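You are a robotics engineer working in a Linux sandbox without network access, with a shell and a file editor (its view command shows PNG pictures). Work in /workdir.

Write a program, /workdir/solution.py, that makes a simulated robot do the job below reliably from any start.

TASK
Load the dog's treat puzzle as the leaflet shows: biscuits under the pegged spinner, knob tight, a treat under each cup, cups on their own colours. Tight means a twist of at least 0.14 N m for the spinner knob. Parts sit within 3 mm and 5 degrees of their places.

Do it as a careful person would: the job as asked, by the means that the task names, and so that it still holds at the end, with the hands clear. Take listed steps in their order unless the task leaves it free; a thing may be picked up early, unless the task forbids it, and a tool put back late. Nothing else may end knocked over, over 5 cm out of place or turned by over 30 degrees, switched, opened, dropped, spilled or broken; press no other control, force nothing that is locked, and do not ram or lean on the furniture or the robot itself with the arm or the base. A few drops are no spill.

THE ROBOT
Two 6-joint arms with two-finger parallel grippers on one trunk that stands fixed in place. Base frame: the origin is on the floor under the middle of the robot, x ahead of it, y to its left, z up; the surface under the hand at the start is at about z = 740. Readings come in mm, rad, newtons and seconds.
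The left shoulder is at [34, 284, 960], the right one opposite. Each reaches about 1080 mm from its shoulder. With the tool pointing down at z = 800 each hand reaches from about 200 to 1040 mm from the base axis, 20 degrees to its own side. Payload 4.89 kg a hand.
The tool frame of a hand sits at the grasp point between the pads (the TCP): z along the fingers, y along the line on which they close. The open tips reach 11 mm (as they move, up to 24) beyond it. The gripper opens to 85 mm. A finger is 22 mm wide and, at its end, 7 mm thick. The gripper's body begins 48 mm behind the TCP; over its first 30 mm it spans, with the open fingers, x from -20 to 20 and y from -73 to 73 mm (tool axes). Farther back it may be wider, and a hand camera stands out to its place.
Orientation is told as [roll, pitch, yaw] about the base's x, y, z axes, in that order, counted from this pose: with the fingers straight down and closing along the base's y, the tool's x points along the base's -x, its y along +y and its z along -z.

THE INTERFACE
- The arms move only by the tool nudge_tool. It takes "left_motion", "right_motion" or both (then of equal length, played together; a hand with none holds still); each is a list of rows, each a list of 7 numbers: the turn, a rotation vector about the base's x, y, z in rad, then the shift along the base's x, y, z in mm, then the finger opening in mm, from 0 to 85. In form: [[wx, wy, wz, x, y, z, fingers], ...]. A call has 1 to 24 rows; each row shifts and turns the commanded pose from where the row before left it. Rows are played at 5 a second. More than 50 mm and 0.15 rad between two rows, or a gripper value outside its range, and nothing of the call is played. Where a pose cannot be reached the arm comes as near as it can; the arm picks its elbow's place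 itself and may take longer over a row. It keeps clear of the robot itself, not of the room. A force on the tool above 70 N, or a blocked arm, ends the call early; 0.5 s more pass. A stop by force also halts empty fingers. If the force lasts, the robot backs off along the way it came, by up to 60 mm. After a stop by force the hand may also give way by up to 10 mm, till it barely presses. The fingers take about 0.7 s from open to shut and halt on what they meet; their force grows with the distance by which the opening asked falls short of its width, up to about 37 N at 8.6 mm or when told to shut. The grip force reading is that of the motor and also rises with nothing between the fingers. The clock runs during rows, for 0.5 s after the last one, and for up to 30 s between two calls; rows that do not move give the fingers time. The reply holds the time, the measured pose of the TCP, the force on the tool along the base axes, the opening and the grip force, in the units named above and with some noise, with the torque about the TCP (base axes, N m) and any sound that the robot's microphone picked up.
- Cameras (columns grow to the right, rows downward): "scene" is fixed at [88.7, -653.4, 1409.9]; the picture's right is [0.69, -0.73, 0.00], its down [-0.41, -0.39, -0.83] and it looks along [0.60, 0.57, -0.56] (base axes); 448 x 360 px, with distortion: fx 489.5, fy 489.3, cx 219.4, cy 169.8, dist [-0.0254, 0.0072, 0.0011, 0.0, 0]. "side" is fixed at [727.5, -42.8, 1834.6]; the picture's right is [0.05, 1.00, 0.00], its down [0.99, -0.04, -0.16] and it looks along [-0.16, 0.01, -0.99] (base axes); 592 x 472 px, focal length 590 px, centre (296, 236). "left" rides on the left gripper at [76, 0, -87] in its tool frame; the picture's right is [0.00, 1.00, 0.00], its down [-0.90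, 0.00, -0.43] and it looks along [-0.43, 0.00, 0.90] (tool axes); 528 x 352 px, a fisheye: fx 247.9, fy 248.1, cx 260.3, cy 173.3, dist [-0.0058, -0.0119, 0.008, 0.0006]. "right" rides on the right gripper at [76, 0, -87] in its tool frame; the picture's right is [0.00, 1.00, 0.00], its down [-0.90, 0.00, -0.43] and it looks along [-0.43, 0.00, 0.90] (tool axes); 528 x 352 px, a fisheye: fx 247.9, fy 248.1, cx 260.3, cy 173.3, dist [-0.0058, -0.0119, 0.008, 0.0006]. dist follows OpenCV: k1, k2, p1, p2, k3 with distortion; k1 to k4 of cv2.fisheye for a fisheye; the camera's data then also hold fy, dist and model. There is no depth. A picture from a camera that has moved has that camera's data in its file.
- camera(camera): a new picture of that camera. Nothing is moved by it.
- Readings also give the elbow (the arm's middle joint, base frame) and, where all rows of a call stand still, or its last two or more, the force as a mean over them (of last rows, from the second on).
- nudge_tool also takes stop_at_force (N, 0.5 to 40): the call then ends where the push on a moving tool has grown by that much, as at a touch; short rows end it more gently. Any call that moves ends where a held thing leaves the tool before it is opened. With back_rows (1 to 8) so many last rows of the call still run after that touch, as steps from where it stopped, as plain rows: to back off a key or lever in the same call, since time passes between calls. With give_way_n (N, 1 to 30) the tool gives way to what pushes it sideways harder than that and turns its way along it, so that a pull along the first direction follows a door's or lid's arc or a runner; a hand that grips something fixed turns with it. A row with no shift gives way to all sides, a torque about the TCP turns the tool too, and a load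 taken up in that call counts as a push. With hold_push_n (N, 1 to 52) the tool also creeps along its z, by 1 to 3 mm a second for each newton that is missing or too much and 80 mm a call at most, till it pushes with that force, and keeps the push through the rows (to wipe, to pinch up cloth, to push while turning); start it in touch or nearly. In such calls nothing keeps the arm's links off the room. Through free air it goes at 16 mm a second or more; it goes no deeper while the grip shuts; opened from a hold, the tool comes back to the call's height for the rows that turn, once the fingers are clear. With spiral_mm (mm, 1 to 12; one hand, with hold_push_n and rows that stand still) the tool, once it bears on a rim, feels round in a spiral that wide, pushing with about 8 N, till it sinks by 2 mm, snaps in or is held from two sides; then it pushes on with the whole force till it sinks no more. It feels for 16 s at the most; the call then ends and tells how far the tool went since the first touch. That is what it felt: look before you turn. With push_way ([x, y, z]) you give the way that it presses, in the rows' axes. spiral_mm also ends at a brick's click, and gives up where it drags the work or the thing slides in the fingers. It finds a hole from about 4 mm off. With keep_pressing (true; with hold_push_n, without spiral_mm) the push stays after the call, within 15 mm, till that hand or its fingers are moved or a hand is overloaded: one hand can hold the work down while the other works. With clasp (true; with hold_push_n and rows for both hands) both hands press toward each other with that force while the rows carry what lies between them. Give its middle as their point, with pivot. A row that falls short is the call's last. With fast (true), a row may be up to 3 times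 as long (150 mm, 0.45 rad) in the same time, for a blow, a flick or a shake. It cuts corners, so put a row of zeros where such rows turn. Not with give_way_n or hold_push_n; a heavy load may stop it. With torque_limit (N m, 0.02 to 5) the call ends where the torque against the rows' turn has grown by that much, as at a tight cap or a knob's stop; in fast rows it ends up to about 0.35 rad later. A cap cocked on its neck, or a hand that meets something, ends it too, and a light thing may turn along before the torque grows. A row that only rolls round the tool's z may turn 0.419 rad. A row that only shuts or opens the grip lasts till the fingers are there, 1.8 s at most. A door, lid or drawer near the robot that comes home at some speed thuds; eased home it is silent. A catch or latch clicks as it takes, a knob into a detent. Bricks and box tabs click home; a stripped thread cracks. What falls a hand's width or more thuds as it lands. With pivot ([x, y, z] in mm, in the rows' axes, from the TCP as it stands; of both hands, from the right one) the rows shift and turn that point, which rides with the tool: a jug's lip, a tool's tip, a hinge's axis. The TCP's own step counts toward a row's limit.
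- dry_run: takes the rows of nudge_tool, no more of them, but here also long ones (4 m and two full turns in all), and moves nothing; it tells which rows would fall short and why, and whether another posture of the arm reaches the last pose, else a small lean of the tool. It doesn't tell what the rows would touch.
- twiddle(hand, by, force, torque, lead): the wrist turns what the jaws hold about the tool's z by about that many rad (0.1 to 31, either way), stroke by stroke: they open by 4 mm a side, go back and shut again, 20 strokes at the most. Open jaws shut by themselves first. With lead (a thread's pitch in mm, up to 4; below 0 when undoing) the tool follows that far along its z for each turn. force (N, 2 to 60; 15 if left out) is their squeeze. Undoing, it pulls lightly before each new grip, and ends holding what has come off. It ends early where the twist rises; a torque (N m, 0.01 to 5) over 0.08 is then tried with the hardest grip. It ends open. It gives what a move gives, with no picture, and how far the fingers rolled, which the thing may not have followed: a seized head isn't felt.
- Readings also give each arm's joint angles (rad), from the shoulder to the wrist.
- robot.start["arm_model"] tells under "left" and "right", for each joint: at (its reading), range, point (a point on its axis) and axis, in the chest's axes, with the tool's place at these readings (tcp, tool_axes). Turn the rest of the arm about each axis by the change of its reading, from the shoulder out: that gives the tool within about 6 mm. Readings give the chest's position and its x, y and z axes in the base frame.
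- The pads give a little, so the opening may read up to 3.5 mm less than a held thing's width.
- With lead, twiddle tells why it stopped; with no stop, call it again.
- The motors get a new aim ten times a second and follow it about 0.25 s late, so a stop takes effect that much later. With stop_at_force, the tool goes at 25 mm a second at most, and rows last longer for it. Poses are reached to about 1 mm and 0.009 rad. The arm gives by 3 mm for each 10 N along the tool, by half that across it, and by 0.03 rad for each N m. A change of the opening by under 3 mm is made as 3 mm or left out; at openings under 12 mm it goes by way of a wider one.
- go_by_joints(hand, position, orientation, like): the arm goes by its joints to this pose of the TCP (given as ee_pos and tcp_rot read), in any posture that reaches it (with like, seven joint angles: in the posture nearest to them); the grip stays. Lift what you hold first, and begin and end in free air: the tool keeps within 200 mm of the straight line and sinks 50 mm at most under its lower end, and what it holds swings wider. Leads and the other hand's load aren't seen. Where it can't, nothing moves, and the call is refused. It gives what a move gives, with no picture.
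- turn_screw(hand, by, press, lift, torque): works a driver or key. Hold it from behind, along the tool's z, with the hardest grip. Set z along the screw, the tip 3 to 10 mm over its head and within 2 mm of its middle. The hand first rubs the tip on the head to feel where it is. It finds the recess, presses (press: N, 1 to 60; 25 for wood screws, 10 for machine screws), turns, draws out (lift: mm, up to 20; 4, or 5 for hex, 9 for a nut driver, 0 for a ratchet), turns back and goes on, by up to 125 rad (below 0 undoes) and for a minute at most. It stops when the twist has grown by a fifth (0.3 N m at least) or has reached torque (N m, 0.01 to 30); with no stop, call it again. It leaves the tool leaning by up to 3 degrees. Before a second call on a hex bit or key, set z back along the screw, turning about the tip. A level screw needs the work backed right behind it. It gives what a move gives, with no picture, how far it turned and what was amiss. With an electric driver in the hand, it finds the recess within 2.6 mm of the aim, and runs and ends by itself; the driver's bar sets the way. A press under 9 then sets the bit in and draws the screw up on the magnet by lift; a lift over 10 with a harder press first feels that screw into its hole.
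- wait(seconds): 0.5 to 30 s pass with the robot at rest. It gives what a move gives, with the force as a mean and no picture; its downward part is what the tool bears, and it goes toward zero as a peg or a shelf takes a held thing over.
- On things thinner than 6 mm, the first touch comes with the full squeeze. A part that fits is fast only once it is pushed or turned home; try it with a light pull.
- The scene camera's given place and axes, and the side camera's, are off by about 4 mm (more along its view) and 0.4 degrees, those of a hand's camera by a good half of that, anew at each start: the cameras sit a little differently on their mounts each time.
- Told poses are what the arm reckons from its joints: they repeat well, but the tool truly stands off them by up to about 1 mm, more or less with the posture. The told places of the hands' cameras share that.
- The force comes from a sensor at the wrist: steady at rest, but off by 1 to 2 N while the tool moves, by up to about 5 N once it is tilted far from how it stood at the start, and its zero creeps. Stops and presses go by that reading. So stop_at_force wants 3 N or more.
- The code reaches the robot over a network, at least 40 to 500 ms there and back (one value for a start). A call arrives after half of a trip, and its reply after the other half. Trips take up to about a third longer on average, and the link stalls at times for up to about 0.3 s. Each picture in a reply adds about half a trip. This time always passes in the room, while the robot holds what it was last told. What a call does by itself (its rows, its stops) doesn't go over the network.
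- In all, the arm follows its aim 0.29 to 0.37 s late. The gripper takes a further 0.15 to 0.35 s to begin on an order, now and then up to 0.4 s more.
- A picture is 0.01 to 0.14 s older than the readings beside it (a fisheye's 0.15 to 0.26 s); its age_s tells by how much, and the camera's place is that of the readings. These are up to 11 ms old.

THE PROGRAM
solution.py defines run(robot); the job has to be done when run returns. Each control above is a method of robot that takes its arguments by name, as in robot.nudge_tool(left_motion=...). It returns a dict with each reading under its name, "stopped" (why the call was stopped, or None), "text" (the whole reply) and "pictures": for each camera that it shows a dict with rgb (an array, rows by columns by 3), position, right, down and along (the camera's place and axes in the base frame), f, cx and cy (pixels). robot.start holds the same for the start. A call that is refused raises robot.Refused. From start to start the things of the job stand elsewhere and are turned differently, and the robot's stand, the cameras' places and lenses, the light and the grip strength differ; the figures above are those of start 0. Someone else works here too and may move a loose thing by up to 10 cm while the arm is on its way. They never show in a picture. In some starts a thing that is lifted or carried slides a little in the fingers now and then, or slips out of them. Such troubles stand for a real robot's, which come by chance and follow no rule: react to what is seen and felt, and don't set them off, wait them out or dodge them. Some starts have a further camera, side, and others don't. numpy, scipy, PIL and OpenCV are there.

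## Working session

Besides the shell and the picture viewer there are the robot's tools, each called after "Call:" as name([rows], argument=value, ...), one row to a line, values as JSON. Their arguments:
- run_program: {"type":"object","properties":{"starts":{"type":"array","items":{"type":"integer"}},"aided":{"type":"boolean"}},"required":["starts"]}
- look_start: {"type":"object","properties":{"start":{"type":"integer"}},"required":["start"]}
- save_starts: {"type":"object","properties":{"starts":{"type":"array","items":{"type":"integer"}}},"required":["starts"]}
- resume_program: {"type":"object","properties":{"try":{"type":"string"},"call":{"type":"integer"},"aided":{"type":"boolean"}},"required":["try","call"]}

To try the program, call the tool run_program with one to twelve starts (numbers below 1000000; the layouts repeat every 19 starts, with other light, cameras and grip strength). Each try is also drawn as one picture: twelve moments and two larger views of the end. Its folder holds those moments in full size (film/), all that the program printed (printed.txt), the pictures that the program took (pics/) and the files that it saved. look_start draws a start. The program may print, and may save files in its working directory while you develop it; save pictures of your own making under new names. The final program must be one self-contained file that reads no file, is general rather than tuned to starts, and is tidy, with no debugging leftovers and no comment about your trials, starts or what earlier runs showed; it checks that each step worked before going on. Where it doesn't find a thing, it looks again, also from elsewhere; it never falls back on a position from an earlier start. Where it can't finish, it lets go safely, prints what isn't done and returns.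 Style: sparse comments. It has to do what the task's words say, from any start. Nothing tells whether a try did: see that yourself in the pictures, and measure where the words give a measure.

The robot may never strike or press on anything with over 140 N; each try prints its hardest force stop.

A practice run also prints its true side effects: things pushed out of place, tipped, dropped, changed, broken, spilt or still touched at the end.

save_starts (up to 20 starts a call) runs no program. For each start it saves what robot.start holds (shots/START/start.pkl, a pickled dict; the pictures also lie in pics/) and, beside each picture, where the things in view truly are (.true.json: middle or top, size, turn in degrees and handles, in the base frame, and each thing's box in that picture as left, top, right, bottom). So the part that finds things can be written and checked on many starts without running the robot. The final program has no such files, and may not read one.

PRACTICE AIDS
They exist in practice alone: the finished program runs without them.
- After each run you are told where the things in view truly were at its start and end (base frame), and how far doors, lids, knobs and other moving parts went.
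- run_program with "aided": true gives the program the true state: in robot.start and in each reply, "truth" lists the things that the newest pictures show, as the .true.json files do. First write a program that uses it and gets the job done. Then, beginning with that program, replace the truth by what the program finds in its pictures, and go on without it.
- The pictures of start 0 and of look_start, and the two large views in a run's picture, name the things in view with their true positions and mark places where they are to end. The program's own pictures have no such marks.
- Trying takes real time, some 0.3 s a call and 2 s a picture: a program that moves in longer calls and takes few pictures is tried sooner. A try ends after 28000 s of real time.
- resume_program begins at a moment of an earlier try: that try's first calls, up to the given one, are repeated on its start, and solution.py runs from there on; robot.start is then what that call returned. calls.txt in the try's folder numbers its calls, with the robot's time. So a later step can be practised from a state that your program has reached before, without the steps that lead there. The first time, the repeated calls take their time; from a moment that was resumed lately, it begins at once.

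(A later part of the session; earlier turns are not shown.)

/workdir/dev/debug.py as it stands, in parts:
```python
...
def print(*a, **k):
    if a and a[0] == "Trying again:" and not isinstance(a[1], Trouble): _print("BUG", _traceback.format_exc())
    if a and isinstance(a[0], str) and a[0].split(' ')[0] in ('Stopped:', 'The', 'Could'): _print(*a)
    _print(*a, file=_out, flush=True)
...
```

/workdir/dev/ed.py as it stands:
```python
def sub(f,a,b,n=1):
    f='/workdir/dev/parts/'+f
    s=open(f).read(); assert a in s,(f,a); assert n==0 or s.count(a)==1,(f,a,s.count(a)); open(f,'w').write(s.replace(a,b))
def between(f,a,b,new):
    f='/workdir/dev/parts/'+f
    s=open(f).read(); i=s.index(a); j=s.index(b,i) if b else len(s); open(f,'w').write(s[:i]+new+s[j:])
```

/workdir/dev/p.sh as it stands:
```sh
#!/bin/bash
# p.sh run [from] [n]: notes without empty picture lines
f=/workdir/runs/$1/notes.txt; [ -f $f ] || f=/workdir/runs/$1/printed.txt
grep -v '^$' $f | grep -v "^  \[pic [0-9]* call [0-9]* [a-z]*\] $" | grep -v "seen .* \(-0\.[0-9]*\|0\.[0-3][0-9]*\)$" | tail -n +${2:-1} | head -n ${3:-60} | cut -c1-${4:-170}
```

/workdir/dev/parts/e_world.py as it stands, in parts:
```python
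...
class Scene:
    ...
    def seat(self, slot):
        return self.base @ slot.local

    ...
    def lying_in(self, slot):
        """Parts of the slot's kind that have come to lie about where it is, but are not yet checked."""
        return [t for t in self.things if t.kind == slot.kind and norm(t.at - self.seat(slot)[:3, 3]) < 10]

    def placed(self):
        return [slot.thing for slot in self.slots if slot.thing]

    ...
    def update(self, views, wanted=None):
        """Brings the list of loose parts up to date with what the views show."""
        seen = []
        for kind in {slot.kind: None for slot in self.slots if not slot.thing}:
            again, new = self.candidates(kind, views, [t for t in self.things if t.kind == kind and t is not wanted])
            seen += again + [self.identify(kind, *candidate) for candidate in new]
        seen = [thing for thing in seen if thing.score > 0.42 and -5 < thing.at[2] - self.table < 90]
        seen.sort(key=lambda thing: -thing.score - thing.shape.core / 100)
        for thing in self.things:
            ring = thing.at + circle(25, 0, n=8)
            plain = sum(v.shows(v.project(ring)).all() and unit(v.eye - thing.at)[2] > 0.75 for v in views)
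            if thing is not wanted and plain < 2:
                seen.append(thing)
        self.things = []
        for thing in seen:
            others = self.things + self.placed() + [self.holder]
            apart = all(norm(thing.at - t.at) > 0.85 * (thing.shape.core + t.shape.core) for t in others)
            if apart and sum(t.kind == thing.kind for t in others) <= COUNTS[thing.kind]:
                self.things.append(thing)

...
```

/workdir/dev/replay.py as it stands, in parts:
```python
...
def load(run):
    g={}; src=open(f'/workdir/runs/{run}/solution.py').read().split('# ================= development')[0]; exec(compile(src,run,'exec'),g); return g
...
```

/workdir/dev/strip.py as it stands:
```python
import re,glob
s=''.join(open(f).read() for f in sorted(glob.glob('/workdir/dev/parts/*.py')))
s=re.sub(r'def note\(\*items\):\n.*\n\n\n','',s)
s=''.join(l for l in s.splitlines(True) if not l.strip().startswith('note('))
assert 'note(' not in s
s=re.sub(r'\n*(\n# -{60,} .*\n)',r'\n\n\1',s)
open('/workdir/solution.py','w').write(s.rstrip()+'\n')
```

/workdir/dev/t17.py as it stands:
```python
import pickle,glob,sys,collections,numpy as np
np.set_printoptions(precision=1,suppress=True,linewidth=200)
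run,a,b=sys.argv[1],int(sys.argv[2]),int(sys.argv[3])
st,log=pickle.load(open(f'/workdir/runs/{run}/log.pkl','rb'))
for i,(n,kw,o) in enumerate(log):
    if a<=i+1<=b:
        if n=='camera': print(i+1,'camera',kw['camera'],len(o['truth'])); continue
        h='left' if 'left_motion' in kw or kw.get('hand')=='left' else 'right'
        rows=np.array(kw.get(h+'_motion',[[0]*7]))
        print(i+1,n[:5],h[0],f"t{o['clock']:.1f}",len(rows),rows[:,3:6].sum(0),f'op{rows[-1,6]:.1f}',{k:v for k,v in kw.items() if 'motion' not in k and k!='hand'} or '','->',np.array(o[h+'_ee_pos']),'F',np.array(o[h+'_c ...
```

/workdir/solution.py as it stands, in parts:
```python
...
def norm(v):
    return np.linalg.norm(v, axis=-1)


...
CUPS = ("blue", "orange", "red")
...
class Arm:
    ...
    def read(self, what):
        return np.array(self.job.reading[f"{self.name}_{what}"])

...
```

Call:
run_program(starts=[45,49,50,51,52,55,42,24,27,28,37,25], aided=true)

```text
start 45: the program ran to its end; ended at 707 s after 316 calls; force stops 0; side effects: none; picture: runs/020_start45/film.png
truly, at the start (base frame, mm): treat puzzle base middle [742.0, -85.0, 775.0], turned -91.0 degrees; bone biscuit middle [636.0, 288.0, 756.0], turned -15.0 degrees; bone biscuit middle [720.0, 154.0, 756.0], turned -142.0 degrees; bone spinner middle [806.0, 224.0, 755.0], turned 94.0 degrees; lock peg middle [590.0, -180.0, 772.0], turned 136.0 degrees; round treat middle [823.0, -404.0, 756.0], turned 180.0 degrees; red paw cup middle [859.0, -290.0, 766.0], turned 82.0 degrees; round treat middle [586.0, -402.0, 756.0], turned 135.0 degrees; orange paw cup middle [772.0, -317.0, 766.0], turned 5.0 degrees; round treat middle [736.0, -438.0, 756.0], turned -87.0 degrees; blue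 paw cup middle [639.0, -264.0, 766.0], turned -86.0 degrees; spinner knob middle [692.0, 92.0, 759.0], turned 77.0 degrees; grey feeding mat middle [732.0, -85.0, 754.0], turned -91.0 degrees; treat puzzle leaflet middle [1001.0, -117.0, 873.0], turned -90.0 degrees
truly, at the end (base frame, mm): treat puzzle base middle [742.0, -85.0, 775.0], turned -91.0 degrees; bone biscuit middle [742.0, -99.0, 766.0], turned 179.0 degrees; bone biscuit middle [743.0, 11.0, 766.0], turned 179.0 degrees; bone spinner middle [743.0, -45.0, 783.0], turned 89.0 degrees; lock peg middle [742.0, -77.0, 787.0], turned -148.0 degrees; round treat middle [795.0, -183.0, 784.0], turned -155.0 degrees; red paw cup middle [687.0, -182.0, 794.0], turned -90.0 degrees; round treat middle [684.0, -182.0, 784.0], turned 163.0 degrees; orange paw cup middle [741.0, -183.0, 794.0], turned -91.0 degrees; round treat middle [738.0, -183.0, 784.0], turned -59.0 degrees; blue paw cup middle [796.0, -183.0, 794.0], turned -91.0 degrees; spinner knob middle [743.0, -45.0, 802.0], turned 69.0 degrees
The puzzle is loaded.
calls 316 pics 91

start 49: the program ran to its end; ended at 757 s after 316 calls; force stops 0; side effects: none; picture: runs/020_start49/film.png
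truly, at the start (base frame, mm): treat puzzle base middle [787.0, -98.0, 775.0], turned -92.0 degrees; bone biscuit middle [646.0, 175.0, 756.0], turned 139.0 degrees; bone biscuit middle [745.0, 174.0, 756.0], turned 24.0 degrees; bone spinner middle [832.0, 207.0, 755.0], turned -93.0 degrees; lock peg middle [817.0, -410.0, 772.0], turned 97.0 degrees; round treat middle [893.0, -403.0, 756.0], turned -140.0 degrees; red paw cup middle [850.0, -471.0, 766.0], turned 52.0 degrees; round treat middle [641.0, -410.0, 756.0], turned 38.0 degrees; orange paw cup middle [893.0, -351.0, 766.0], turned 72.0 degrees; round treat middle [727.0, -452.0, 756.0], turned -15.0 degrees; blue paw cup middle [653.0, -216.0, 766.0], turned -27.0 degrees; spinner knob middle [911.0, 182.0, 759.0], turned 103.0 degrees; grey feeding mat middle [777.0, -97.0, 754.0], turned -92.0 degrees
truly, at the end (base frame, mm): treat puzzle base middle [787.0, -98.0, 775.0], turned -92.0 degrees; bone biscuit middle [785.0, -115.0, 766.0], turned -180.0 degrees; bone spinner middle [789.0, -58.0, 783.0], turned -92.0 degrees; lock peg middle [788.0, -89.0, 787.0], turned -168.0 degrees; round treat middle [728.0, -196.0, 784.0], turned -61.0 degrees; red paw cup middle [729.0, -193.0, 794.0], turned -91.0 degrees; round treat middle [781.0, -197.0, 784.0], turned 67.0 degrees; orange paw cup middle [784.0, -196.0, 794.0], turned -91.0 degrees; round treat middle [838.0, -198.0, 784.0], turned 12.0 degrees; blue paw cup middle [838.0, -198.0, 794.0], turned -92.0 degrees; spinner knob middle [788.0, -58.0, 802.0], turned 94.0 degrees
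The puzzle is loaded.
calls 316 pics 92

start 50: the program ran to its end; ended at 772 s after 387 calls; force stops 0; side effects: none; picture: runs/020_start50/film.png
truly, at the start (base frame, mm): treat puzzle base middle [690.0, 10.0, 775.0], turned -90.0 degrees; bone biscuit middle [709.0, 189.0, 756.0], turned -38.0 degrees; bone biscuit middle [540.0, 372.0, 756.0], turned -54.0 degrees; bone spinner middle [820.0, 307.0, 755.0], turned 174.0 degrees; lock peg middle [808.0, 87.0, 772.0], turned -38.0 degrees; round treat middle [677.0, -178.0, 756.0], turned -62.0 degrees; red paw cup middle [684.0, -248.0, 766.0], turned 81.0 degrees; round treat middle [605.0, -338.0, 756.0], turned 31.0 degrees; orange paw cup middle [525.0, -260.0, 764.0], turned 151.0 degrees; round treat middle [757.0, -328.0, 756.0], turned 61.0 degrees; blue paw cup middle [526.0, -1.0, 764.0], turned -109.0 degrees; spinner knob middle [550.0, 131.0, 759.0], turned -30.0 degrees; grey feeding mat middle [680.0, 10.0, 754.0], turned -90.0 degrees
truly, at the end (base frame, mm): treat puzzle base middle [690.0, 10.0, 775.0], turned -90.0 degrees; bone biscuit middle [689.0, 105.0, 766.0], turned 180.0 degrees; bone biscuit middle [692.0, -6.0, 766.0], turned -179.0 degrees; bone spinner middle [690.0, 50.0, 783.0], turned 90.0 degrees; lock peg middle [690.0, 19.0, 787.0], turned -114.0 degrees; round treat middle [745.0, -89.0, 784.0], turned -44.0 degrees; red paw cup middle [635.0, -88.0, 794.0], turned -89.0 degrees; round treat middle [635.0, -88.0, 784.0], turned 46.0 degrees; orange paw cup middle [689.0, -88.0, 794.0], turned -90.0 degrees; round treat middle [690.0, -87.0, 784.0], turned 73.0 degrees; blue paw cup middle [746.0, -88.0, 794.0], turned -89.0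 degrees; spinner knob middle [690.0, 50.0, 802.0], turned -23.0 degrees
The puzzle is loaded.
calls 387 pics 115

start 51: the program ran to its end; ended at 811 s after 374 calls; force stops 0; side effects: none; picture: runs/020_start51/film.png
truly, at the start (base frame, mm): treat puzzle base middle [792.0, -68.0, 775.0], turned -89.0 degrees; bone biscuit middle [687.0, 200.0, 756.0], turned 46.0 degrees; bone biscuit middle [698.0, 265.0, 756.0], turned 47.0 degrees; bone spinner middle [877.0, 241.0, 755.0], turned 28.0 degrees; lock peg middle [648.0, -270.0, 772.0], turned 35.0 degrees; round treat middle [727.0, -441.0, 756.0], turned 66.0 degrees; red paw cup middle [825.0, -395.0, 766.0], turned 28.0 degrees; round treat middle [622.0, -53.0, 750.0], turned -88.0 degrees; orange paw cup middle [891.0, -376.0, 766.0], turned 86.0 degrees; round treat middle [738.0, -279.0, 756.0], turned -28.0 degrees; blue paw cup middle [671.0, -443.0, 766.0], turned 105.0 degrees; spinner knob middle [661.0, -3.0, 759.0], turned 114.0 degrees; grey feeding mat middle [782.0, -68.0, 754.0], turned -89.0 degrees
truly, at the end (base frame, mm): treat puzzle base middle [792.0, -68.0, 775.0], turned -89.0 degrees; bone biscuit middle [790.0, 28.0, 766.0], turned 1.0 degrees; bone biscuit middle [792.0, -82.0, 766.0], turned -1.0 degrees; bone spinner middle [791.0, -28.0, 783.0], turned -88.0 degrees; lock peg middle [792.0, -61.0, 787.0], turned 123.0 degrees; round treat middle [738.0, -168.0, 784.0], turned 90.0 degrees; red paw cup middle [740.0, -167.0, 794.0], turned -88.0 degrees; round treat middle [793.0, -166.0, 784.0], turned 12.0 degrees; orange paw cup middle [793.0, -167.0, 794.0], turned -89.0 degrees; round treat middle [849.0, -165.0, 784.0], turned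 -8.0 degrees; blue paw cup middle [849.0, -164.0, 794.0], turned -89.0 degrees; spinner knob middle [791.0, -28.0, 802.0], turned -35.0 degrees
The puzzle is loaded.
calls 374 pics 115

start 52: the program ran to its end; ended at 747 s after 326 calls; force stops 0; side effects: none; picture: runs/020_start52/film.png
truly, at the start (base frame, mm): treat puzzle base middle [690.0, -90.0, 775.0], turned -90.0 degrees; bone biscuit middle [791.0, 114.0, 756.0], turned 97.0 degrees; bone biscuit middle [618.0, 237.0, 756.0], turned -33.0 degrees; bone spinner middle [735.0, 234.0, 755.0], turned -128.0 degrees; lock peg middle [759.0, -312.0, 772.0], turned -104.0 degrees; round treat middle [821.0, -192.0, 756.0], turned 19.0 degrees; red paw cup middle [623.0, -321.0, 766.0], turned 105.0 degrees; round treat middle [596.0, -483.0, 750.0], turned -1.0 degrees; orange paw cup middle [752.0, -415.0, 766.0], turned 96.0 degrees; round treat middle [561.0, -115.0, 756.0], turned -113.0 degrees; blue paw cup middle [550.0, -195.0, 766.0], turned 91.0 degrees; spinner knob middle [571.0, 177.0, 759.0], turned 45.0 degrees; grey feeding mat middle [680.0, -90.0, 754.0], turned -90.0 degrees
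truly, at the end (base frame, mm): treat puzzle base middle [690.0, -90.0, 775.0], turned -90.0 degrees; bone biscuit middle [689.0, 6.0, 766.0], turned 0.0 degrees; bone biscuit middle [692.0, -106.0, 766.0], turned -180.0 degrees; bone spinner middle [690.0, -51.0, 783.0], turned 90.0 degrees; lock peg middle [690.0, -83.0, 787.0], turned -17.0 degrees; round treat middle [746.0, -187.0, 784.0], turned 27.0 degrees; red paw cup middle [635.0, -188.0, 794.0], turned -90.0 degrees; orange paw cup middle [690.0, -188.0, 794.0], turned -91.0 degrees; round treat middle [689.0, -188.0, 784.0], turned -154.0 degrees; blue paw cup middle [745.0, -189.0, 794.0], turned -89.0 degrees; spinner knob middle [690.0, -50.0, 802.0], turned 35.0 degrees
The puzzle is loaded.
calls 326 pics 96

start 55: the program ran to its end; ended at 842 s after 367 calls; force stops 0; side effects: none; picture: runs/020_start55/film.png
truly, at the start (base frame, mm): treat puzzle base middle [790.0, 110.0, 775.0], turned -90.0 degrees; bone biscuit middle [650.0, 388.0, 756.0], turned 65.0 degrees; bone biscuit middle [712.0, 489.0, 756.0], turned -134.0 degrees; bone spinner middle [828.0, 476.0, 755.0], turned -132.0 degrees; lock peg middle [921.0, 152.0, 772.0], turned 99.0 degrees; round treat middle [919.0, -138.0, 756.0], turned 53.0 degrees; red paw cup middle [761.0, -277.0, 765.0], turned -166.0 degrees; round treat middle [828.0, -122.0, 756.0], turned 171.0 degrees; orange paw cup middle [649.0, 41.0, 766.0], turned 136.0 degrees; round treat middle [727.0, -214.0, 756.0], turned 149.0 degrees; blue paw cup middle [627.0, -124.0, 764.0], turned -17.0 degrees; spinner knob middle [837.0, 342.0, 759.0], turned 70.0 degrees; grey feeding mat middle [780.0, 110.0, 754.0], turned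 -90.0 degrees
truly, at the end (base frame, mm): treat puzzle base middle [790.0, 110.0, 775.0], turned -90.0 degrees; bone biscuit middle [791.0, 206.0, 766.0], turned 0.0 degrees; bone biscuit middle [790.0, 94.0, 766.0], turned 179.0 degrees; bone spinner middle [791.0, 150.0, 783.0], turned 90.0 degrees; lock peg middle [791.0, 119.0, 787.0], turned 21.0 degrees; round treat middle [790.0, 14.0, 784.0], turned 65.0 degrees; red paw cup middle [735.0, 12.0, 794.0], turned -89.0 degrees; round treat middle [843.0, 11.0, 784.0], turned -178.0 degrees; orange paw cup middle [790.0, 13.0, 794.0], turned -90.0 degrees; blue paw cup middle [846.0, 12.0, 794.0], turned -89.0 degrees; spinner knob middle [790.0, 150.0, 802.0], turned 49.0 degrees
The puzzle is loaded.
calls 367 pics 108

start 42: the program ran to its end; ended at 857 s after 356 calls; force stops 0; side effects: none; picture: runs/020_start42/film.png
truly, at the start (base frame, mm): treat puzzle base middle [790.0, 10.0, 775.0], turned -90.0 degrees; bone biscuit middle [923.0, -17.0, 756.0], turned -65.0 degrees; bone biscuit middle [667.0, 299.0, 756.0], turned -61.0 degrees; bone spinner middle [858.0, 265.0, 755.0], turned 2.0 degrees; lock peg middle [764.0, -266.0, 772.0], turned 137.0 degrees; round treat middle [671.0, -281.0, 756.0], turned 63.0 degrees; red paw cup middle [622.0, -370.0, 762.0], turned -134.0 degrees; round treat middle [623.0, -123.0, 750.0], turned -88.0 degrees; orange paw cup middle [614.0, -224.0, 762.0], turned 40.0 degrees; round treat middle [914.0, -285.0, 756.0], turned -34.0 degrees; blue paw cup middle [714.0, -175.0, 766.0], turned 78.0 degrees; spinner knob middle [669.0, 224.0, 759.0], turned -138.0 degrees
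truly, at the end (base frame, mm): treat puzzle base middle [790.0, 10.0, 775.0], turned -90.0 degrees; bone biscuit middle [791.0, 106.0, 766.0], turned -1.0 degrees; bone biscuit middle [790.0, -5.0, 766.0], turned -180.0 degrees; bone spinner middle [790.0, 50.0, 783.0], turned -90.0 degrees; lock peg middle [791.0, 18.0, 787.0], turned -137.0 degrees; round treat middle [790.0, -87.0, 784.0], turned 71.0 degrees; red paw cup middle [735.0, -88.0, 794.0], turned -90.0 degrees; round treat middle [737.0, -88.0, 784.0], turned -152.0 degrees; orange paw cup middle [790.0, -88.0, 794.0], turned -89.0 degrees; round treat middle [847.0, -86.0, 784.0], turned -15.0 degrees; blue paw cup middle [845.0, -88.0, 794.0], turned -89.0 degrees; spinner knob middle [790.0, 50.0, 802.0], turned -151.0 degrees
The puzzle is loaded.
calls 356 pics 100

start 24: the program ran to its end; ended at 870 s after 405 calls; force stops 0; side effects: none; picture: runs/020_start24/film.png
truly, at the start (base frame, mm): treat puzzle base middle [790.0, 47.0, 775.0], turned -90.0 degrees; bone biscuit middle [633.0, 206.0, 755.0], turned -136.0 degrees; bone biscuit middle [704.0, 403.0, 756.0], turned 11.0 degrees; bone spinner middle [738.0, 283.0, 755.0], turned -102.0 degrees; lock peg middle [917.0, -99.0, 772.0], turned 0.0 degrees; round treat middle [915.0, -58.0, 756.0], turned -34.0 degrees; red paw cup middle [797.0, -310.0, 766.0], turned 60.0 degrees; round treat middle [621.0, 118.0, 750.0], turned -89.0 degrees; orange paw cup middle [778.0, -157.0, 766.0], turned 96.0 degrees; round treat middle [875.0, -296.0, 756.0], turned 49.0 degrees; blue paw cup middle [652.0, -273.0, 766.0], turned 32.0 degrees; spinner knob middle [916.0, 19.0, 759.0], turned 155.0 degrees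; grey feeding mat middle [780.0, 47.0, 754.0], turned -90.0 degrees
truly, at the end (base frame, mm): treat puzzle base middle [791.0, 47.0, 775.0], turned -90.0 degrees; bone biscuit middle [792.0, 144.0, 766.0], turned 180.0 degrees; bone biscuit middle [791.0, 31.0, 766.0], turned 179.0 degrees; bone spinner middle [791.0, 87.0, 783.0], turned 90.0 degrees; lock peg middle [791.0, 55.0, 787.0], turned 80.0 degrees; round treat middle [844.0, -49.0, 784.0], turned -16.0 degrees; red paw cup middle [735.0, -51.0, 794.0], turned -91.0 degrees; round treat middle [789.0, -50.0, 784.0], turned -96.0 degrees; orange paw cup middle [790.0, -51.0, 794.0], turned -91.0 degrees; round treat middle [733.0, -49.0, 784.0], turned 66.0 degrees; blue paw cup middle [846.0, -51.0, 794.0], turned -89.0 degrees; spinner knob middle [791.0, 87.0, 802.0], turned 99.0 degrees
The puzzle is loaded.
calls 405 pics 112

start 27: the program ran to its end; ended at 736 s after 343 calls; force stops 0; side effects: none; picture: runs/020_start27/film.png
truly, at the start (base frame, mm): treat puzzle base middle [792.0, -4.0, 775.0], turned -175.0 degrees; bone biscuit middle [702.0, 212.0, 756.0], turned 58.0 degrees; bone biscuit middle [678.0, 302.0, 754.0], turned -108.0 degrees; bone spinner middle [929.0, 274.0, 755.0], turned -102.0 degrees; lock peg middle [952.0, -306.0, 772.0], turned -31.0 degrees; round treat middle [694.0, -128.0, 756.0], turned 177.0 degrees; red paw cup middle [881.0, -205.0, 766.0], turned 0.0 degrees; round treat middle [883.0, -419.0, 756.0], turned 9.0 degrees; orange paw cup middle [829.0, -330.0, 766.0], turned 161.0 degrees; round treat middle [885.0, -365.0, 756.0], turned 144.0 degrees; blue paw cup middle [680.0, -427.0, 762.0], turned -69.0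 degrees; spinner knob middle [794.0, 289.0, 759.0], turned 144.0 degrees; grey feeding mat middle [830.0, -40.0, 754.0], turned -90.0 degrees
truly, at the end (base frame, mm): treat puzzle base middle [792.0, -4.0, 775.0], turned -175.0 degrees; bone biscuit middle [887.0, 5.0, 766.0], turned 96.0 degrees; bone biscuit middle [776.0, -6.0, 766.0], turned -82.0 degrees; bone spinner middle [832.0, 0.0, 783.0], turned -174.0 degrees; lock peg middle [799.0, -4.0, 787.0], turned -22.0 degrees; round treat middle [700.0, -67.0, 784.0], turned 103.0 degrees; red paw cup middle [689.0, 41.0, 794.0], turned -173.0 degrees; round treat middle [688.0, 42.0, 784.0], turned 40.0 degrees; orange paw cup middle [695.0, -13.0, 794.0], turned -174.0 degrees; round treat middle [696.0, -13.0, 784.0], turned 179.0 degrees; blue paw cup middle [699.0, -68.0, 794.0], turned -174.0 degrees; spinner knob middle [832.0, 0.0, 802.0], turned 75.0 degrees
The puzzle is loaded.
calls 343 pics 105

start 28: the program ran to its end; ended at 709 s after 351 calls; force stops 0; side effects: none; picture: runs/020_start28/film.png
truly, at the start (base frame, mm): treat puzzle base middle [797.0, 26.0, 775.0], turned -89.0 degrees; bone biscuit middle [652.0, 182.0, 756.0], turned -70.0 degrees; bone biscuit middle [630.0, 251.0, 753.0], turned -125.0 degrees; bone spinner middle [774.0, 347.0, 755.0], turned 156.0 degrees; lock peg middle [654.0, -22.0, 772.0], turned -41.0 degrees; round treat middle [825.0, -240.0, 756.0], turned 110.0 degrees; red paw cup middle [654.0, -295.0, 766.0], turned 56.0 degrees; round treat middle [854.0, -303.0, 756.0], turned -23.0 degrees; orange paw cup middle [925.0, -239.0, 766.0], turned -54.0 degrees; round treat middle [732.0, -165.0, 756.0], turned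 77.0 degrees; blue paw cup middle [634.0, 30.0, 764.0], turned 11.0 degrees; spinner knob middle [729.0, 242.0, 759.0], turned -129.0 degrees; grey feeding mat middle [787.0, 26.0, 754.0], turned -89.0 degrees
truly, at the end (base frame, mm): treat puzzle base middle [797.0, 26.0, 775.0], turned -89.0 degrees; bone biscuit middle [795.0, 122.0, 766.0], turned -177.0 degrees; bone biscuit middle [797.0, 10.0, 766.0], turned -179.0 degrees; bone spinner middle [796.0, 67.0, 783.0], turned 91.0 degrees; lock peg middle [797.0, 34.0, 787.0], turned -81.0 degrees; round treat middle [799.0, -71.0, 784.0], turned 119.0 degrees; red paw cup middle [744.0, -72.0, 794.0], turned -89.0 degrees; round treat middle [743.0, -72.0, 784.0], turned -6.0 degrees; orange paw cup middle [799.0, -71.0, 794.0], turned -89.0 degrees; round treat middle [852.0, -70.0, 784.0], turned 88.0 degrees; blue paw cup middle [854.0, -71.0, 794.0], turned -88.0 degrees; spinner knob middle [796.0, 66.0, 802.0], turned 158.0 degrees
The puzzle is loaded.
calls 351 pics 105

start 37: the program ran to its end; ended at 768 s after 353 calls; force stops 0; side effects: none; picture: runs/020_start37/film.png
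truly, at the start (base frame, mm): treat puzzle base middle [840.0, -40.0, 775.0], turned -90.0 degrees; bone biscuit middle [973.0, -64.0, 756.0], turned 103.0 degrees; bone biscuit middle [756.0, 282.0, 756.0], turned 66.0 degrees; bone spinner middle [890.0, 285.0, 755.0], turned -120.0 degrees; lock peg middle [792.0, -414.0, 772.0], turned 124.0 degrees; round treat middle [675.0, -304.0, 748.0], turned 105.0 degrees; red paw cup middle [844.0, -397.0, 766.0], turned -100.0 degrees; round treat middle [674.0, -169.0, 751.0], turned -53.0 degrees; orange paw cup middle [689.0, -110.0, 766.0], turned -90.0 degrees; round treat middle [956.0, -282.0, 756.0], turned -147.0 degrees; blue paw cup middle [788.0, -295.0, 766.0], turned 171.0 degrees; spinner knob middle [809.0, 139.0, 759.0], turned 14.0 degrees; grey feeding mat middle [830.0, -40.0, 754.0], turned -90.0 degrees
truly, at the end (base frame, mm): treat puzzle base middle [840.0, -40.0, 775.0], turned -90.0 degrees; bone biscuit middle [840.0, 56.0, 766.0], turned 180.0 degrees; bone biscuit middle [841.0, -56.0, 766.0], turned 0.0 degrees; bone spinner middle [840.0, 0.0, 783.0], turned 90.0 degrees; lock peg middle [841.0, -32.0, 787.0], turned -129.0 degrees; round treat middle [785.0, -138.0, 784.0], turned 116.0 degrees; red paw cup middle [844.0, -397.0, 766.0], turned -100.0 degrees; round treat middle [840.0, -138.0, 784.0], turned -43.0 degrees; orange paw cup middle [689.0, -110.0, 766.0], turned -90.0 degrees; round treat middle [896.0, -139.0, 784.0], turned -130.0 degrees; blue paw cup middle [896.0, -138.0, 794.0], turned -84.0 degrees; spinner knob middle [840.0, 0.0, 802.0], turned 11.0 degrees
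Stopped: no blue was found. Not done: blue, orange, red.
calls 353 pics 110

start 25: the program ran to its end; ended at 775 s after 318 calls; force stops 0; side effects: none; picture: runs/020_start25/film.png
truly, at the start (base frame, mm): treat puzzle base middle [789.0, 68.0, 775.0], turned -90.0 degrees; bone biscuit middle [734.0, 442.0, 756.0], turned 25.0 degrees; bone biscuit middle [808.0, 253.0, 756.0], turned -29.0 degrees; bone spinner middle [900.0, 384.0, 755.0], turned -136.0 degrees; lock peg middle [750.0, -119.0, 772.0], turned 140.0 degrees; round treat middle [867.0, -292.0, 756.0], turned 135.0 degrees; red paw cup middle [919.0, -248.0, 766.0], turned -6.0 degrees; round treat middle [658.0, -88.0, 756.0], turned 114.0 degrees; orange paw cup middle [804.0, -128.0, 766.0], turned 79.0 degrees; round treat middle [805.0, -242.0, 756.0], turned -42.0 degrees; blue paw cup middle [620.0, 87.0, 763.0], turned 80.0 degrees; spinner knob middle [673.0, 391.0, 759.0], turned 32.0 degrees; grey feeding mat middle [779.0, 68.0, 754.0], turned -90.0 degrees
truly, at the end (base frame, mm): treat puzzle base middle [789.0, 68.0, 775.0], turned -90.0 degrees; bone biscuit middle [789.0, 51.0, 766.0], turned 0.0 degrees; bone biscuit middle [789.0, 165.0, 766.0], turned 180.0 degrees; bone spinner middle [789.0, 108.0, 783.0], turned 89.0 degrees; lock peg middle [789.0, 76.0, 787.0], turned -138.0 degrees; round treat middle [732.0, -30.0, 784.0], turned 141.0 degrees; red paw cup middle [734.0, -29.0, 794.0], turned -90.0 degrees; round treat middle [845.0, -32.0, 784.0], turned 105.0 degrees; orange paw cup middle [788.0, -31.0, 794.0], turned -89.0 degrees; round treat middle [787.0, -32.0, 784.0], turned -20.0 degrees; blue paw cup middle [844.0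, -30.0, 794.0], turned -90.0 degrees; spinner knob middle [790.0, 108.0, 802.0], turned 7.0 degrees
The puzzle is loaded.
calls 318 pics 91
```

```bash
cd /workdir; grep -E 'Trying|Looking' runs/020_*/notes.txt; n=$(dev/p.sh 020_start37 1 10000 | grep -n "move blue" | head -1 | cut -d: -f1); dev/p.sh 020_start37 $((n-3)) 60 200; grep -h "^along" runs/020_*/notes.txt | awk '{printf "%s %s/%s/%s; ", substr($2,1,1),$3,$4,$5}'; grep -h "^grip [bt][ir]" runs/020_*/notes.txt | awk '{print $2,$3}' | sort | uniq -c
```

```text
runs/020_start27/notes.txt:Trying again: no way to grip the biscuit
runs/020_start27/notes.txt:Trying again: the treat has moved
runs/020_start28/notes.txt:Trying again: no way to grip the biscuit
runs/020_start28/notes.txt:Trying again: the treat slipped out
runs/020_start37/notes.txt:Trying again: left arm: stopped in row 5 (left hand): the held thing left the tool; the commanded pose is now the measured one
runs/020_start50/notes.txt:Trying again: the spinner has slid in the fingers
runs/020_start50/notes.txt:Trying again: the treat has moved
runs/020_start50/notes.txt:Trying again: the red has slid in the fingers
runs/020_start51/notes.txt:Trying again: no way to grip the biscuit
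runs/020_start51/notes.txt:Trying again: the orange has moved
runs/020_start52/notes.txt:Trying again: the treat slipped out
runs/020_start55/notes.txt:Trying again: no way to grip the biscuit
runs/020_start55/notes.txt:Trying again: the spinner has slid in the fingers
seated treat 0.96 [ 0.05 -0.41 -0.33] [-0.53 -0.04  2.74]
off treat [ 0.03 -0.36] 2.33 0.0
  seen blue [ 788.06 -294.82  765.81] 1.0 0.84
move blue right 1.48 direct 41.4 True [ 0.    0.   21.95] [ 0.  0. -1.]
pregrasp blue 0.85 [ 0.08 -0.29 -0.  ] 0.11
grip blue 5.0 41.1 [-0.24 -0.05  0.12] 22.1
  [pic 78 call 275 right] blue [866, -69, 823] y-90 t0
hold blue 0.88 [-0.1   0.26  0.32] [-0.04 -0.09 -0.  ] 22.4
wide blue 0.92 [-0.44  0.31  0.94] [-0.11 -0.75 -0.  ]
paw 0.98 -0.0
base 0.91 [-0.01  0.46 -0.15] 0.55
ease blue [-0.99 -0.13  0.16] [-1.1 -0.2  0. ] 21.2
  [pic 79 call 282 right] blue [896, -138, 794] y-84 t0
base 0.96 [-0.39 -0.82  0.12] -0.43
seated blue 0.88 [ 0.23  0.84 -0.25] [-0.61  0.07 -4.79]
off blue [0.27 0.8 ] 6.2 0.98
  seen blue [ 895.8  -138.1   794.28] 1.0 0.89
base 0.96 [-0.29 -0.   -0.08] -0.04
seated blue 0.89 [ 0.07  0.8  -0.12] [-0.18  0.03  1.5 ]
off blue [0.06 0.78] 6.39 0.98
  seen blue [ 895.72 -137.65  794.45] 1.0 0.9
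  seen blue [ 895.69 -139.55  794.69] 1.0 0.86
  seen blue [ 895.51 -139.3   795.15] 1.0 0.79
  seen blue [ 895.95 -139.33  795.5 ] 1.0 0.91
  seen blue [ 893.69 -139.6   794.56] 1.0 0.73
Stopped: no blue was found. Not done: blue, orange, red.
b 0.06/0.93/2.0; b 0.03/0.96/1.4; t 0.0/0.94/0.1; t 0.49/0.0/0.1; t 0.56/0.0/0.1; t 0.59/0.0/0.0; t 0.0/0.24/0.1; t 0.0/0.98/1.6; t 0.0/0.98/0.1; t 0.0/0.99/0.5; b 0.03/0.95/2.8; b 0.0/0.96/2.4; t 0.0/0.95/0.0; t 0.0/0.96/1.1; t 0.0/0.91/1.2; b 0.0/0.92/1.9; b 0.0/0.93/1.3; t 0.0/0.91/0.0; t 0.0/0.94/1.4; t 0.0/0.95/1.3; b 0.05/0.89/1.5; b 0.06/0.96/1.4; t 0.0/0.0/0.1; t 0.0/0.97/1.1; t 0.0/0.98/0.4; t 0.0/0.97/2.0; b 0.0/0.88/0.8; b 0.0/0.97/2.1; t 0.0/0.98/0.9; t 0.0/0.91/1.1; t 0.0/0.97/0.8; b 0.94/0.0/0.0; b 0.0/0.91/1.1; b 0.04/0.97/2.8; t 0.0/0.97/0.8; t 0.0/0.96/0.6; t 0.0/0.98/0.6; t 0.0/0.97/0.0; b 0.04/0.94/0.7; b 0.0/0.92/1.2; t 0.0/0.93/1.3; t 0.0/0.99/2.1; t 0.0/0.96/1.7; b 0.02/0.97/2.2; b 0.05/0.93/1.4; t 0.0/0.97/1.9; t 0.0/0.97/0.8; t 0.0/0.95/0.3; b 0.05/0.92/1.4; b 0.05/0.92/2.4; t 0.0/0.97/1.1; t 0.0/0.98/0.5; t 0.0/0.96/0.3; b 0.0/0.92/1.7; b 0.0/0.92/1.1; t 0.0/0.98/0.3; t 0.0/0.98/0.3; t 0.0/0.97/1.1; t 0.0/0.95/1.8; b 0.0/0.96/2.0; b 0.0/0.91/1.2; t 0.0/0.98/1.4; t 0.0/0.0/0.2; t 0.0/0.97/0.4; t 0.0/0.91/0.7; b 0.0/0.95/2.2; b 0.0/0.96/1.4; t 0.0/0.98/2.2; t 0.0/0.98/1.2; t 0.0/0.98/0.2;      24 biscuit 0.6
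      1 biscuit 0.9
     42 treat 0.8
      1 treat 1.0
      1 treat 1.4
      1 treat 1.9
```

```bash
cd /workdir && for r in 27 28 51 55; do echo == $r; dev/p.sh 020_start$r 1 10000 | grep -B22 -A4 "no way to grip" | grep -E "^off|drag|pic|Trying" | cut -c1-120; done
```

```text
== 27
  [pic 20 call 58 left] biscuit [887, 5, 766] y96 t0
off biscuit [ 0.16 -0.47] 0.2 0.0
  [pic 25 call 72 left] biscuit [677, 298, 775] y-108 t26
  [pic 26 call 74 left] biscuit [814, 58, 813] y-85 t1
  [pic 27 call 81 left] biscuit [776, -6, 766] y-79 t0
Trying again: no way to grip the biscuit
off biscuit [ 0.27 -0.02] 5.6 0.0
drag touch -0.54 [-0.9  0.  -0.2]
== 28
off biscuit [-0.31 -0.32] 2.67 0.0
  [pic 27 call 83 left] biscuit [627, 247, 775] y-125 t18
  [pic 28 call 85 left] biscuit [737, -37, 814] y-179 t3
  [pic 29 call 92 left] biscuit [797, 10, 766] y-179 t0
Trying again: no way to grip the biscuit
off biscuit [-0.26 -0.16] -0.12 0.0
== 51
drag touch -0.27 [ 0.1 -0.2  1.7]
  [pic 22 call 67 left] biscuit [790, 28, 766] y1 t0
off biscuit [-0.06 -0.23] 0.12 0.0
  [pic 27 call 81 left] biscuit [698, 264, 778] y47 t0
  [pic 28 call 83 left] biscuit [732, -130, 814] y1 t1
  [pic 29 call 91 right] biscuit [792, -82, 766] y-1 t0
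Trying again: no way to grip the biscuit
off biscuit [-0.61  1.82] -1.65 0.0
== 55
drag touch -0.72 [0.  0.3 0.5]
  [pic 22 call 67 left] biscuit [791, 206, 766] y0 t0
off biscuit [ 0.47 -0.03] 0.18 0.0
  [pic 27 call 82 left] biscuit [712, 489, 777] y-134 t0
  [pic 28 call 84 left] biscuit [729, 49, 814] y-180 t0
  [pic 29 call 91 left] biscuit [788, 92, 766] y178 t0
Trying again: no way to grip the biscuit
off biscuit [-1.72 -1.97] -1.9 0.0
drag touch -0.54 [0.8 0.3 0.7]
```

```bash
cd /workdir && grep -l "along treat 0.49" runs/020*/notes.txt; for r in 24; do dev/p.sh 020_start$r 1 10000 | grep -B8 -A32 "along treat 0.49" | cut -c1-150; done; for r in 28 52; do echo == $r; dev/p.sh 020_start$r 1 10000 | grep -B6 -A8 "along treat 0.0 0.0" | cut -c1-150; done
```

```text
runs/020_start24/notes.txt
  seen treat [620.54 117.86 749.53] 0.02 0.8
drag touch -0.97 [ 0.4 -0.1  1.6]
  [pic 61 call 218 right] treat [616, 102, 750] y90 t90
  seen treat [615.98 101.15 750.87] 0.09 0.81
move treat left 12.97 relay 20 False [ 3.6  13.44 19.59] [-0.08 -0.29 -0.96]
pregrasp treat 0.65 [-0.04 -0.07 -0.  ] -2.12
grip treat 0.8 19.1 [ 0.24 -0.42 -0.11] 0.4
  [pic 64 call 229 left] treat [616, 101, 750] y90 t90
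along treat 0.49 0.0 0.1
pregrasp treat 0.65 [-1.16 -1.68 -0.  ] 1.76
grip treat 1.0 19.1 [ 0.42 -0.05 -0.22] 0.7
  [pic 66 call 238 left] treat [614, 101, 750] y91 t90
along treat 0.56 0.0 0.1
pregrasp treat 0.69 [-0.85  0.68 -0.  ] -1.45
grip treat 1.4 19.1 [0.26 1.01 0.13] 0.7
along treat 0.59 0.0 0.0
pregrasp treat 0.69 [-0.36 -0.31 -0.  ] -1.08
grip treat 1.9 18.7 [ 0.01  0.05 -0.6 ] 1.8
  [pic 70 call 256 left] treat [608, 101, 770] y88 t94
along treat 0.0 0.24 0.1
  [pic 71 call 258 left] treat [660, 95, 780] y-37 t83
hold treat 0.34 [-1.33 -0.06  0.02] [-0.01  0.05 -0.  ] 0.8
wide treat 0.9 [-1.35 -0.22  0.69] [ 0.04 22.73 -0.22]
  [pic 72 call 264 left] treat [656, 96, 758] y-25 t90
  seen treat [655.68  96.24 758.61] 0.04 0.92
move treat right 9.55 relay 20 False [ 0.   16.37 15.9 ] [-0.   -0.72 -0.7 ]
pregrasp treat 0.93 [-1.52 -1.6  -0.  ] -0.29
grip treat 0.8 19.5 [-0.34 -0.06  0.21] 1.2
  [pic 75 call 275 right] treat [655, 96, 780] y-25 t90
along treat 0.0 0.98 1.6
  [pic 76 call 277 right] treat [657, -166, 781] y-95 t2
hold treat 0.96 [0.07 0.5  0.06] [0.02 0.59 0.02] 1.3
wide treat 0.97 [-1.24  0.5   2.06] [ 0.01 -1.78  0.12]
  [pic 77 call 283 right] treat [658, -166, 756] y-95 t0
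  seen treat [ 656.65 -165.69  756.27] 1.0 0.98
move treat right 3.6 direct 20 True [ 0.    0.   24.32] [ 0.  0. -1.]
pregrasp treat 0.98 [ 0.59 -0.26  0.  ] -0.31
grip treat 0.8 19.9 [ 0.47 -0.02  0.18] 0.7
  [pic 80 call 294 right] treat [658, -165, 778] y-95 t0
along treat 0.0 0.98 0.1
  [pic 81 call 296 right] treat [817, 19, 815] y-96 t0
== 28
seated spinner 0.9 [-0.57 -0.03  0.53] [0.6  0.   0.08]
  seen treat [ 731.9  -165.51  756.52] 1.0 0.89
move treat right 3.68 direct 20 True [ 0.    0.   24.32] [ 0.  0. -1.]
pregrasp treat 0.96 [-0.5 -0.2 -0. ] -0.32
grip treat 0.8 19.7 [ 0.03 -0.39 -0.31] 0.0
  [pic 58 call 192 right] treat [813, -177, 756] y124 t0
along treat 0.0 0.0 0.1
hold treat 0.0 [ 0.  0. -0.] [ 0. -0.  0.] 0.2
wide treat 0.0 [ 0.  0. -0.] [ 0. -0.  0.]
Trying again: the treat slipped out
base 0.91 [ 0.37  0.22 -0.32] -0.08
seated treat 0.0 [-0.  0.  0.] [ 0. -0.  0.]
  seen treat [ 812.93 -178.21  755.06] 1.0 0.97
  seen treat [ 813.26 -177.59  756.98] 1.0 0.92
move treat right 4.19 direct 20 True [ 0.    0.   24.32] [ 0.  0. -1.]
== 52
off treat [-1.69  0.76] 2.24 0.0
  seen treat [ 560.78 -115.31  756.74] 1.0 0.92
move treat right 3.57 direct 20 True [ 0.    0.   24.32] [ 0.  0. -1.]
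pregrasp treat 0.95 [ 0.12 -0.11  0.  ] -0.71
grip treat 0.8 19.1 [ 0.47  0.18 -0.72] 0.1
  [pic 57 call 193 right] treat [566, -160, 756] y-110 t0
along treat 0.0 0.0 0.2
hold treat 0.0 [ 0.  0. -0.] [0. 0. 0.] 0.0
wide treat 0.0 [ 0.  0. -0.] [0. 0. 0.]
Trying again: the treat slipped out
base 0.91 [-0.3   0.19 -0.32] -0.15
seated treat 0.06 [ 2.45  1.99 -1.62] [-0.04  0.05 -0.85]
  seen treat [ 564.03 -158.6   754.65] 0.99 0.92
  seen treat [ 565.1  -159.65  756.42] 1.0 0.87
move treat right 4.44 direct 20 True [ 0.    0.   24.32] [ 0.  0. -1.]
```

```bash
cd /workdir && for r in 28 55; do echo == $r; dev/p.sh 020_start$r 1 10000 | grep -B16 -A6 "no way to grip" | cut -c1-150; done
```

```text
== 28
pregrasp biscuit 0.9 [-0.38  0.21 -0.  ] 0.28
grip biscuit 0.6 45.9 [ 0.22 -0.56  0.39] 1.5
  [pic 27 call 83 left] biscuit [627, 247, 775] y-125 t18
along biscuit 0.06 0.96 1.4
  [pic 28 call 85 left] biscuit [737, -37, 814] y-179 t3
hold biscuit 0.94 [-0.05 -0.04 -0.1 ] [ 0.11  0.7  -0.12] 1.9
wide biscuit 0.95 [-0.16 -0.03  0.05] [ 0.03  2.42 -0.21]
base 0.92 [0.55 0.36 0.11] 0.05
ease biscuit [-0.39  0.4   0.41] [0.  0.1 0.4] 1.9
  [pic 29 call 92 left] biscuit [797, 10, 766] y-179 t0
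base 0.92 [-0.74 -0.29 -0.29] -0.08
seated biscuit 0.0 [ 0. -0.  0.] [-0. -0.  0.]
  seen biscuit [ 923.98 -274.05  754.96] 0.95 0.55
base 0.89 [0.23 0.03 0.02] 0.05
seated biscuit 0.0 [ 0. -0.  0.] [ 0. -0.  0.]
  seen biscuit [796.55  10.52 767.38] 1.0 0.57
Trying again: no way to grip the biscuit
base 0.88 [ 0.1  -0.3   0.16] 0.01
seated biscuit 0.98 [-0.36 -0.04  0.9 ] [ 0.13  0.13 -0.24]
off biscuit [-0.26 -0.16] -0.12 0.0
  seen knob [ 963.59 -140.81  754.95] 0.14 0.43
  seen spinner [773.88 346.52 756.07] 1.0 0.92
move spinner left 2.27 direct 36 True [ 0.    0.   18.12] [ 0.  0. -1.]
== 55
move biscuit left 6.77 direct 45.7 True [ 0.    0.   21.82] [ 0.  0. -1.]
pregrasp biscuit 0.87 [-0.08 -0.08  0.  ] -0.18
grip biscuit 0.6 46.1 [ 0.52 -0.32  0.28] 1.2
  [pic 27 call 82 left] biscuit [712, 489, 777] y-134 t0
along biscuit 0.0 0.96 1.4
  [pic 28 call 84 left] biscuit [729, 49, 814] y-180 t0
hold biscuit 0.92 [-0.54 -0.29 -0.11] [ 0.05  0.02 -0.06] 1.7
wide biscuit 0.95 [-0.24 -0.37 -0.57] [ 0.06  1.27 -0.22]
base 0.9 [ 0.1  -0.25  0.23] 0.09
ease biscuit [0.16 0.09 0.02] [ 0.7 -0.1 -0.5] 1.3
  [pic 29 call 91 left] biscuit [788, 92, 766] y178 t0
base 0.89 [ 0.05  0.16 -0.12] -0.11
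seated biscuit 0.0 [ 0. -0.  0.] [ 0. -0.  0.]
base 0.93 [-0.05  0.05 -0.21] -0.02
seated biscuit 0.0 [-0. -0. -0.] [ 0.  0. -0.]
  seen biscuit [787.04  91.62 765.62] 1.0 0.5
Trying again: no way to grip the biscuit
base 0.91 [ 0.39 -0.12  0.25] 0.03
seated biscuit 0.97 [-1.76 -1.97  0.24] [-0.27  0.34 -1.92]
off biscuit [-1.72 -1.97] -1.9 0.0
drag touch -0.54 [0.8 0.3 0.7]
  [pic 37 call 112 left] biscuit [789, 94, 766] y180 t0
base 0.92 [-0.4   0.24 -0.1 ] 0.01
```

```bash
cd /workdir/dev && python t17.py 020_start37 272 283; grep -h "^off \(blue\|red\|orange\)" ../runs/020_*/notes.txt ../runs/018_*/notes.txt | awk '{print $(NF-1)}' | sort -n | tr '\n' ' '
```

```text
272 nudge r t634.0 3 [0. 0. 0.] op36.4  -> [ 788.3 -295.3  788.1] F [-1.1 -0.4 -0.1] w 41.1 g 22.1  14
273 nudge r t636.5 9 [ 0.  0. 22.] op36.4 {'stop_at_force': 10} -> [ 787.9 -295.2  810.3] F [-0.9 -0.9 -0.1] w 41.1 g 22.0  14
274 nudge r t640.4 15 [ 78.2 226.2  35.8] op36.4  -> [866.2 -68.7 845.9] F [-0.9 -0.6 -0.2] w 41.1 g 22.4  14
275 camera right 14
276 nudge r t642.1 4 [ 30.6 -69.1  -6.3] op36.4  -> [ 897.  -138.1  840.1] F [-0.9  0.1 -0.1] w 40.7 g 20.7  14
277 nudge r t643.2 2 [-0.2  0.3 -0.5] op36.4  -> [ 896.9 -137.8  839.3] F [-0.6 -0.3 -0.8] w 40.7 g 21.2  14
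278 nudge r t646.5 13 [ -0.1   0.  -25.2] op36.4 {'stop_at_force': 4} -> [ 895.8 -137.9  816.8] F [-1.1 -0.2  0. ] w 40.7 g 21.2 stopped in row 13 (right hand): the force on the tool changed by as much as was asked; the 14
279 nudge r t648.1 3 [0. 0. 0.] op48.7  -> [ 896.6 -138.1  816.8] F [-0.6 -0.3 -0.4] w 49.3 g 0.1  14
280 nudge r t649.6 4 [ 0.  0. 35.] op48.7  -> [ 896.2 -138.   851.9] F [-0.9 -0.3 -0.8] w 49.3 g 0.0  14
281 nudge r t652.3 10 [ 55.4 -71.6  76.3] op85.0  -> [ 952.6 -209.4  928.7] F [-0.7  1.1 -1.1] w 85.1 g 0.0  14
282 camera right 14
283 nudge r t654.4 5 [-28.6 157.8  -0.5] op85.0  -> [923.9 -51.4 927.9] F [-0.3  0.1 -0.3] w 85.1 g 0.1  14
-0.94 -0.87 -0.84 -0.79 -0.66 -0.54 -0.52 -0.48 -0.48 -0.46 -0.42 -0.38 -0.31 -0.24 -0.19 -0.18 -0.1 -0.04 -0.03 -0.01 0.01 0.07 0.08 0.1 0.19 0.19 0.26 0.26 0.27 0.29 0.31 0.32 0.33 0.4 0.4 0.52 0.55 0.6 0.6 0.65 0.71 0.72 0.74 0.78 0.8 0.81 0.87 0.88 0.92 1.02 1.05 1.05 1.16 1.21 1.24 1.34 1.38 1.39 1.57 3.72 6.2 6.39 
```

```bash
cd /workdir/dev && cat replay.py; ls; tail -30 ../runs/017_start24/solution.py
```

```text
"""Re-runs a run's own program offline on its logged replies."""
import sys,pickle,cv2,numpy as np
class End(BaseException): pass
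class Replay:
    class Refused(Exception): pass
    def __init__(s,run,stop=None):
        s.start,s.log=pickle.load(open(f'/workdir/runs/{run}/log.pkl','rb')); s.i=0; s.stop=stop
    def __getattr__(s,name):
        def f(**kw):
            if s.i>=len(s.log) or s.i==s.stop: raise End()
            n,k,o=s.log[s.i]; s.i+=1
            if n!=name: print('DIVERGED',s.i,n,name); raise End()
            o=dict(o); o['pictures']={c:dict(p,rgb=cv2.imdecode(p['rgb'],1)) for c,p in o['pictures'].items()}
            return o
        return f
def load(run):
    g={}; src=open(f'/workdir/runs/{run}/solution.py').read().split('# ================= development')[0]; exec(compile(src,run,'exec'),g); return g
def capture(run,method,stop=None,quiet=True):
    """Deep copies of (job,args) at each call of a Job method."""
    import copy
    g=load(run); got=[]; r=Replay(run,stop); job=g['Job'](r); orig=getattr(g['Job'],method)
    if quiet: g['note']=lambda *a:None
    def hook(self,*a,**k):
        rb=self.robot; self.robot=None; got.append((r.i,*copy.deepcopy((self,a)))); self.robot=rb; return orig(self,*a,**k)
    setattr(g['Job'],method,hook)
    try: job.work()
    except (End,g['Trouble'],g['Hopeless']): pass
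    return g,got,r
build.sh
cam0.py
collect.py
data
debug.py
ed.py
eng.py
exp1.py
exp2.py
exp3.py
hold.pkl
lib0.py
meas.py
mont.py
off.py
p.sh
parts
px.pkl
px2.pkl
px2.py
px3.py
px4.py
replay.py
runv.py
strip.py
t1.py
t10.py
t11.py
t12.py
t13.py
t14.py
t15.py
t16.py
t17.py
t18.out
t18.py
t19.py
t2.py
t20.py
t21.py
t22.py
t23.py
t24.py
t25.py
t26.py
t27.py
t28.py
t29.py
t3.py
t4.py
t5.py
t6.py
t7.py
t8.py
t9.py
truth.py
    if a and isinstance(a[0], str) and a[0].split(' ')[0] in ('Stopped:', 'The', 'Could'): _print(*a)
    _print(*a, file=_out, flush=True)
class _Spy:
    def __init__(s, robot):
        s.r, s.start, s.Refused, s.log, s.last, s.npic = robot, robot.start, robot.Refused, [], {}, 0
    def __getattr__(s, name):
        def f(**kw):
            t0 = _time.time(); o = getattr(s.r, name)(**kw)
            rec = {k: v for k, v in o.items() if k not in ('pictures',)}
            rec['pictures'] = {c: dict(p, rgb=cv2.imencode('.png', p['rgb'])[1]) for c, p in o.get('pictures', {}).items()}
            rec['real'] = (t0, _time.time(), _time.process_time())
            s.log.append((name, kw, rec))
            if name == 'camera':
                s.npic += 1
                ch = []
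                for t in o.get('truth', []):
                    if 'centre' not in t or 'leaflet' in t['name']: continue
                    key = (t['name'], tuple(t['centre']), t['yaw'], t['tilt'])
                    if key not in s.last:
                        s.last[key] = 1; ch.append(f"{t['name'].split()[0] if 'cup' in t['name'] else t['name'].split()[-1]} {[int(c) for c in t['centre']]} y{t['yaw']:.0f} t{t['tilt']}")
                print(f'  [pic {s.npic} call {len(s.log)} {kw["camera"]}]', '; '.join(ch))
            return o
        return f
def run(robot):
    spy = _Spy(robot)
    try: _run(spy)
    except Exception: print('Stopped: CRASH', _traceback.format_exc())
    st = {k: v for k, v in robot.start.items() if k != 'pictures'}
    _pickle.dump((st, spy.log), open('log.pkl', 'wb'))
    _print('calls', len(spy.log), 'pics', spy.npic)
```

```bash
cd /workdir/dev && python - <<'E'
from ed import *
sub('e_world.py','''        return [t for t in self.things if t.kind == slot.kind and norm(t.at - self.seat(slot)[:3, 3]) < 10]''','''        return [t for t in self.things if t.kind == slot.kind and norm((t.at - self.seat(slot)[:3, 3]) * (1, 1, 0.6)) < 10]''')
sub('e_world.py','''            others = self.things + self.placed() + [self.holder]
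''','''            others = self.things + [t for t in self.placed() if t.kind != "treat" or thing.kind not in CUPS] + [self.holder]
''')
E
cat > resume.py <<'E'

class _Resumed:
    def __init__(s, live, run, n):
        s.live, s.Refused, s.i, s.n = live, live.Refused, 0, n
        s.start, s.log = _pickle.load(open(f'/workdir/runs/{run}/log.pkl', 'rb'))
    def __getattr__(s, name):
        def f(**kw):
            if s.i >= s.n: return getattr(s.live, name)(**kw)
            n, k, o = s.log[s.i]; s.i += 1
            if n != name: raise SystemError(f'DIVERGED {s.i} {n} {name}')
            if s.i == s.n: print('======== live from here')
            return dict(o, pictures={c: dict(p, rgb=cv2.imdecode(p['rgb'], 1)) for c, p in o['pictures'].items()})
        return f
_spied = run
def run(robot): _spied(_Resumed(robot, *_RESUME))
E
cat > build.sh <<'E'
#!/bin/bash
cd /workdir/dev
if [ "$1" = final ]; then python strip.py
elif [ "$1" = resume ]; then (cat parts/*.py debug.py resume.py; echo "_RESUME = ('$2', $3)") > ../solution.py
else cat parts/*.py debug.py > ../solution.py; fi
python -c "import ast;ast.parse(open('/workdir/solution.py').read())"; wc -l ../solution.py
E
./build.sh resume 020_start37 280; sed -n 278,283p ../runs/020_start37/calls.txt | cut -c1-150
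```

```text
1579 ../solution.py
278 646.5 s nudge_tool
279 648.1 s nudge_tool
280 649.6 s nudge_tool
281 652.3 s nudge_tool
282 652.4 s camera
283 654.4 s nudge_tool
```

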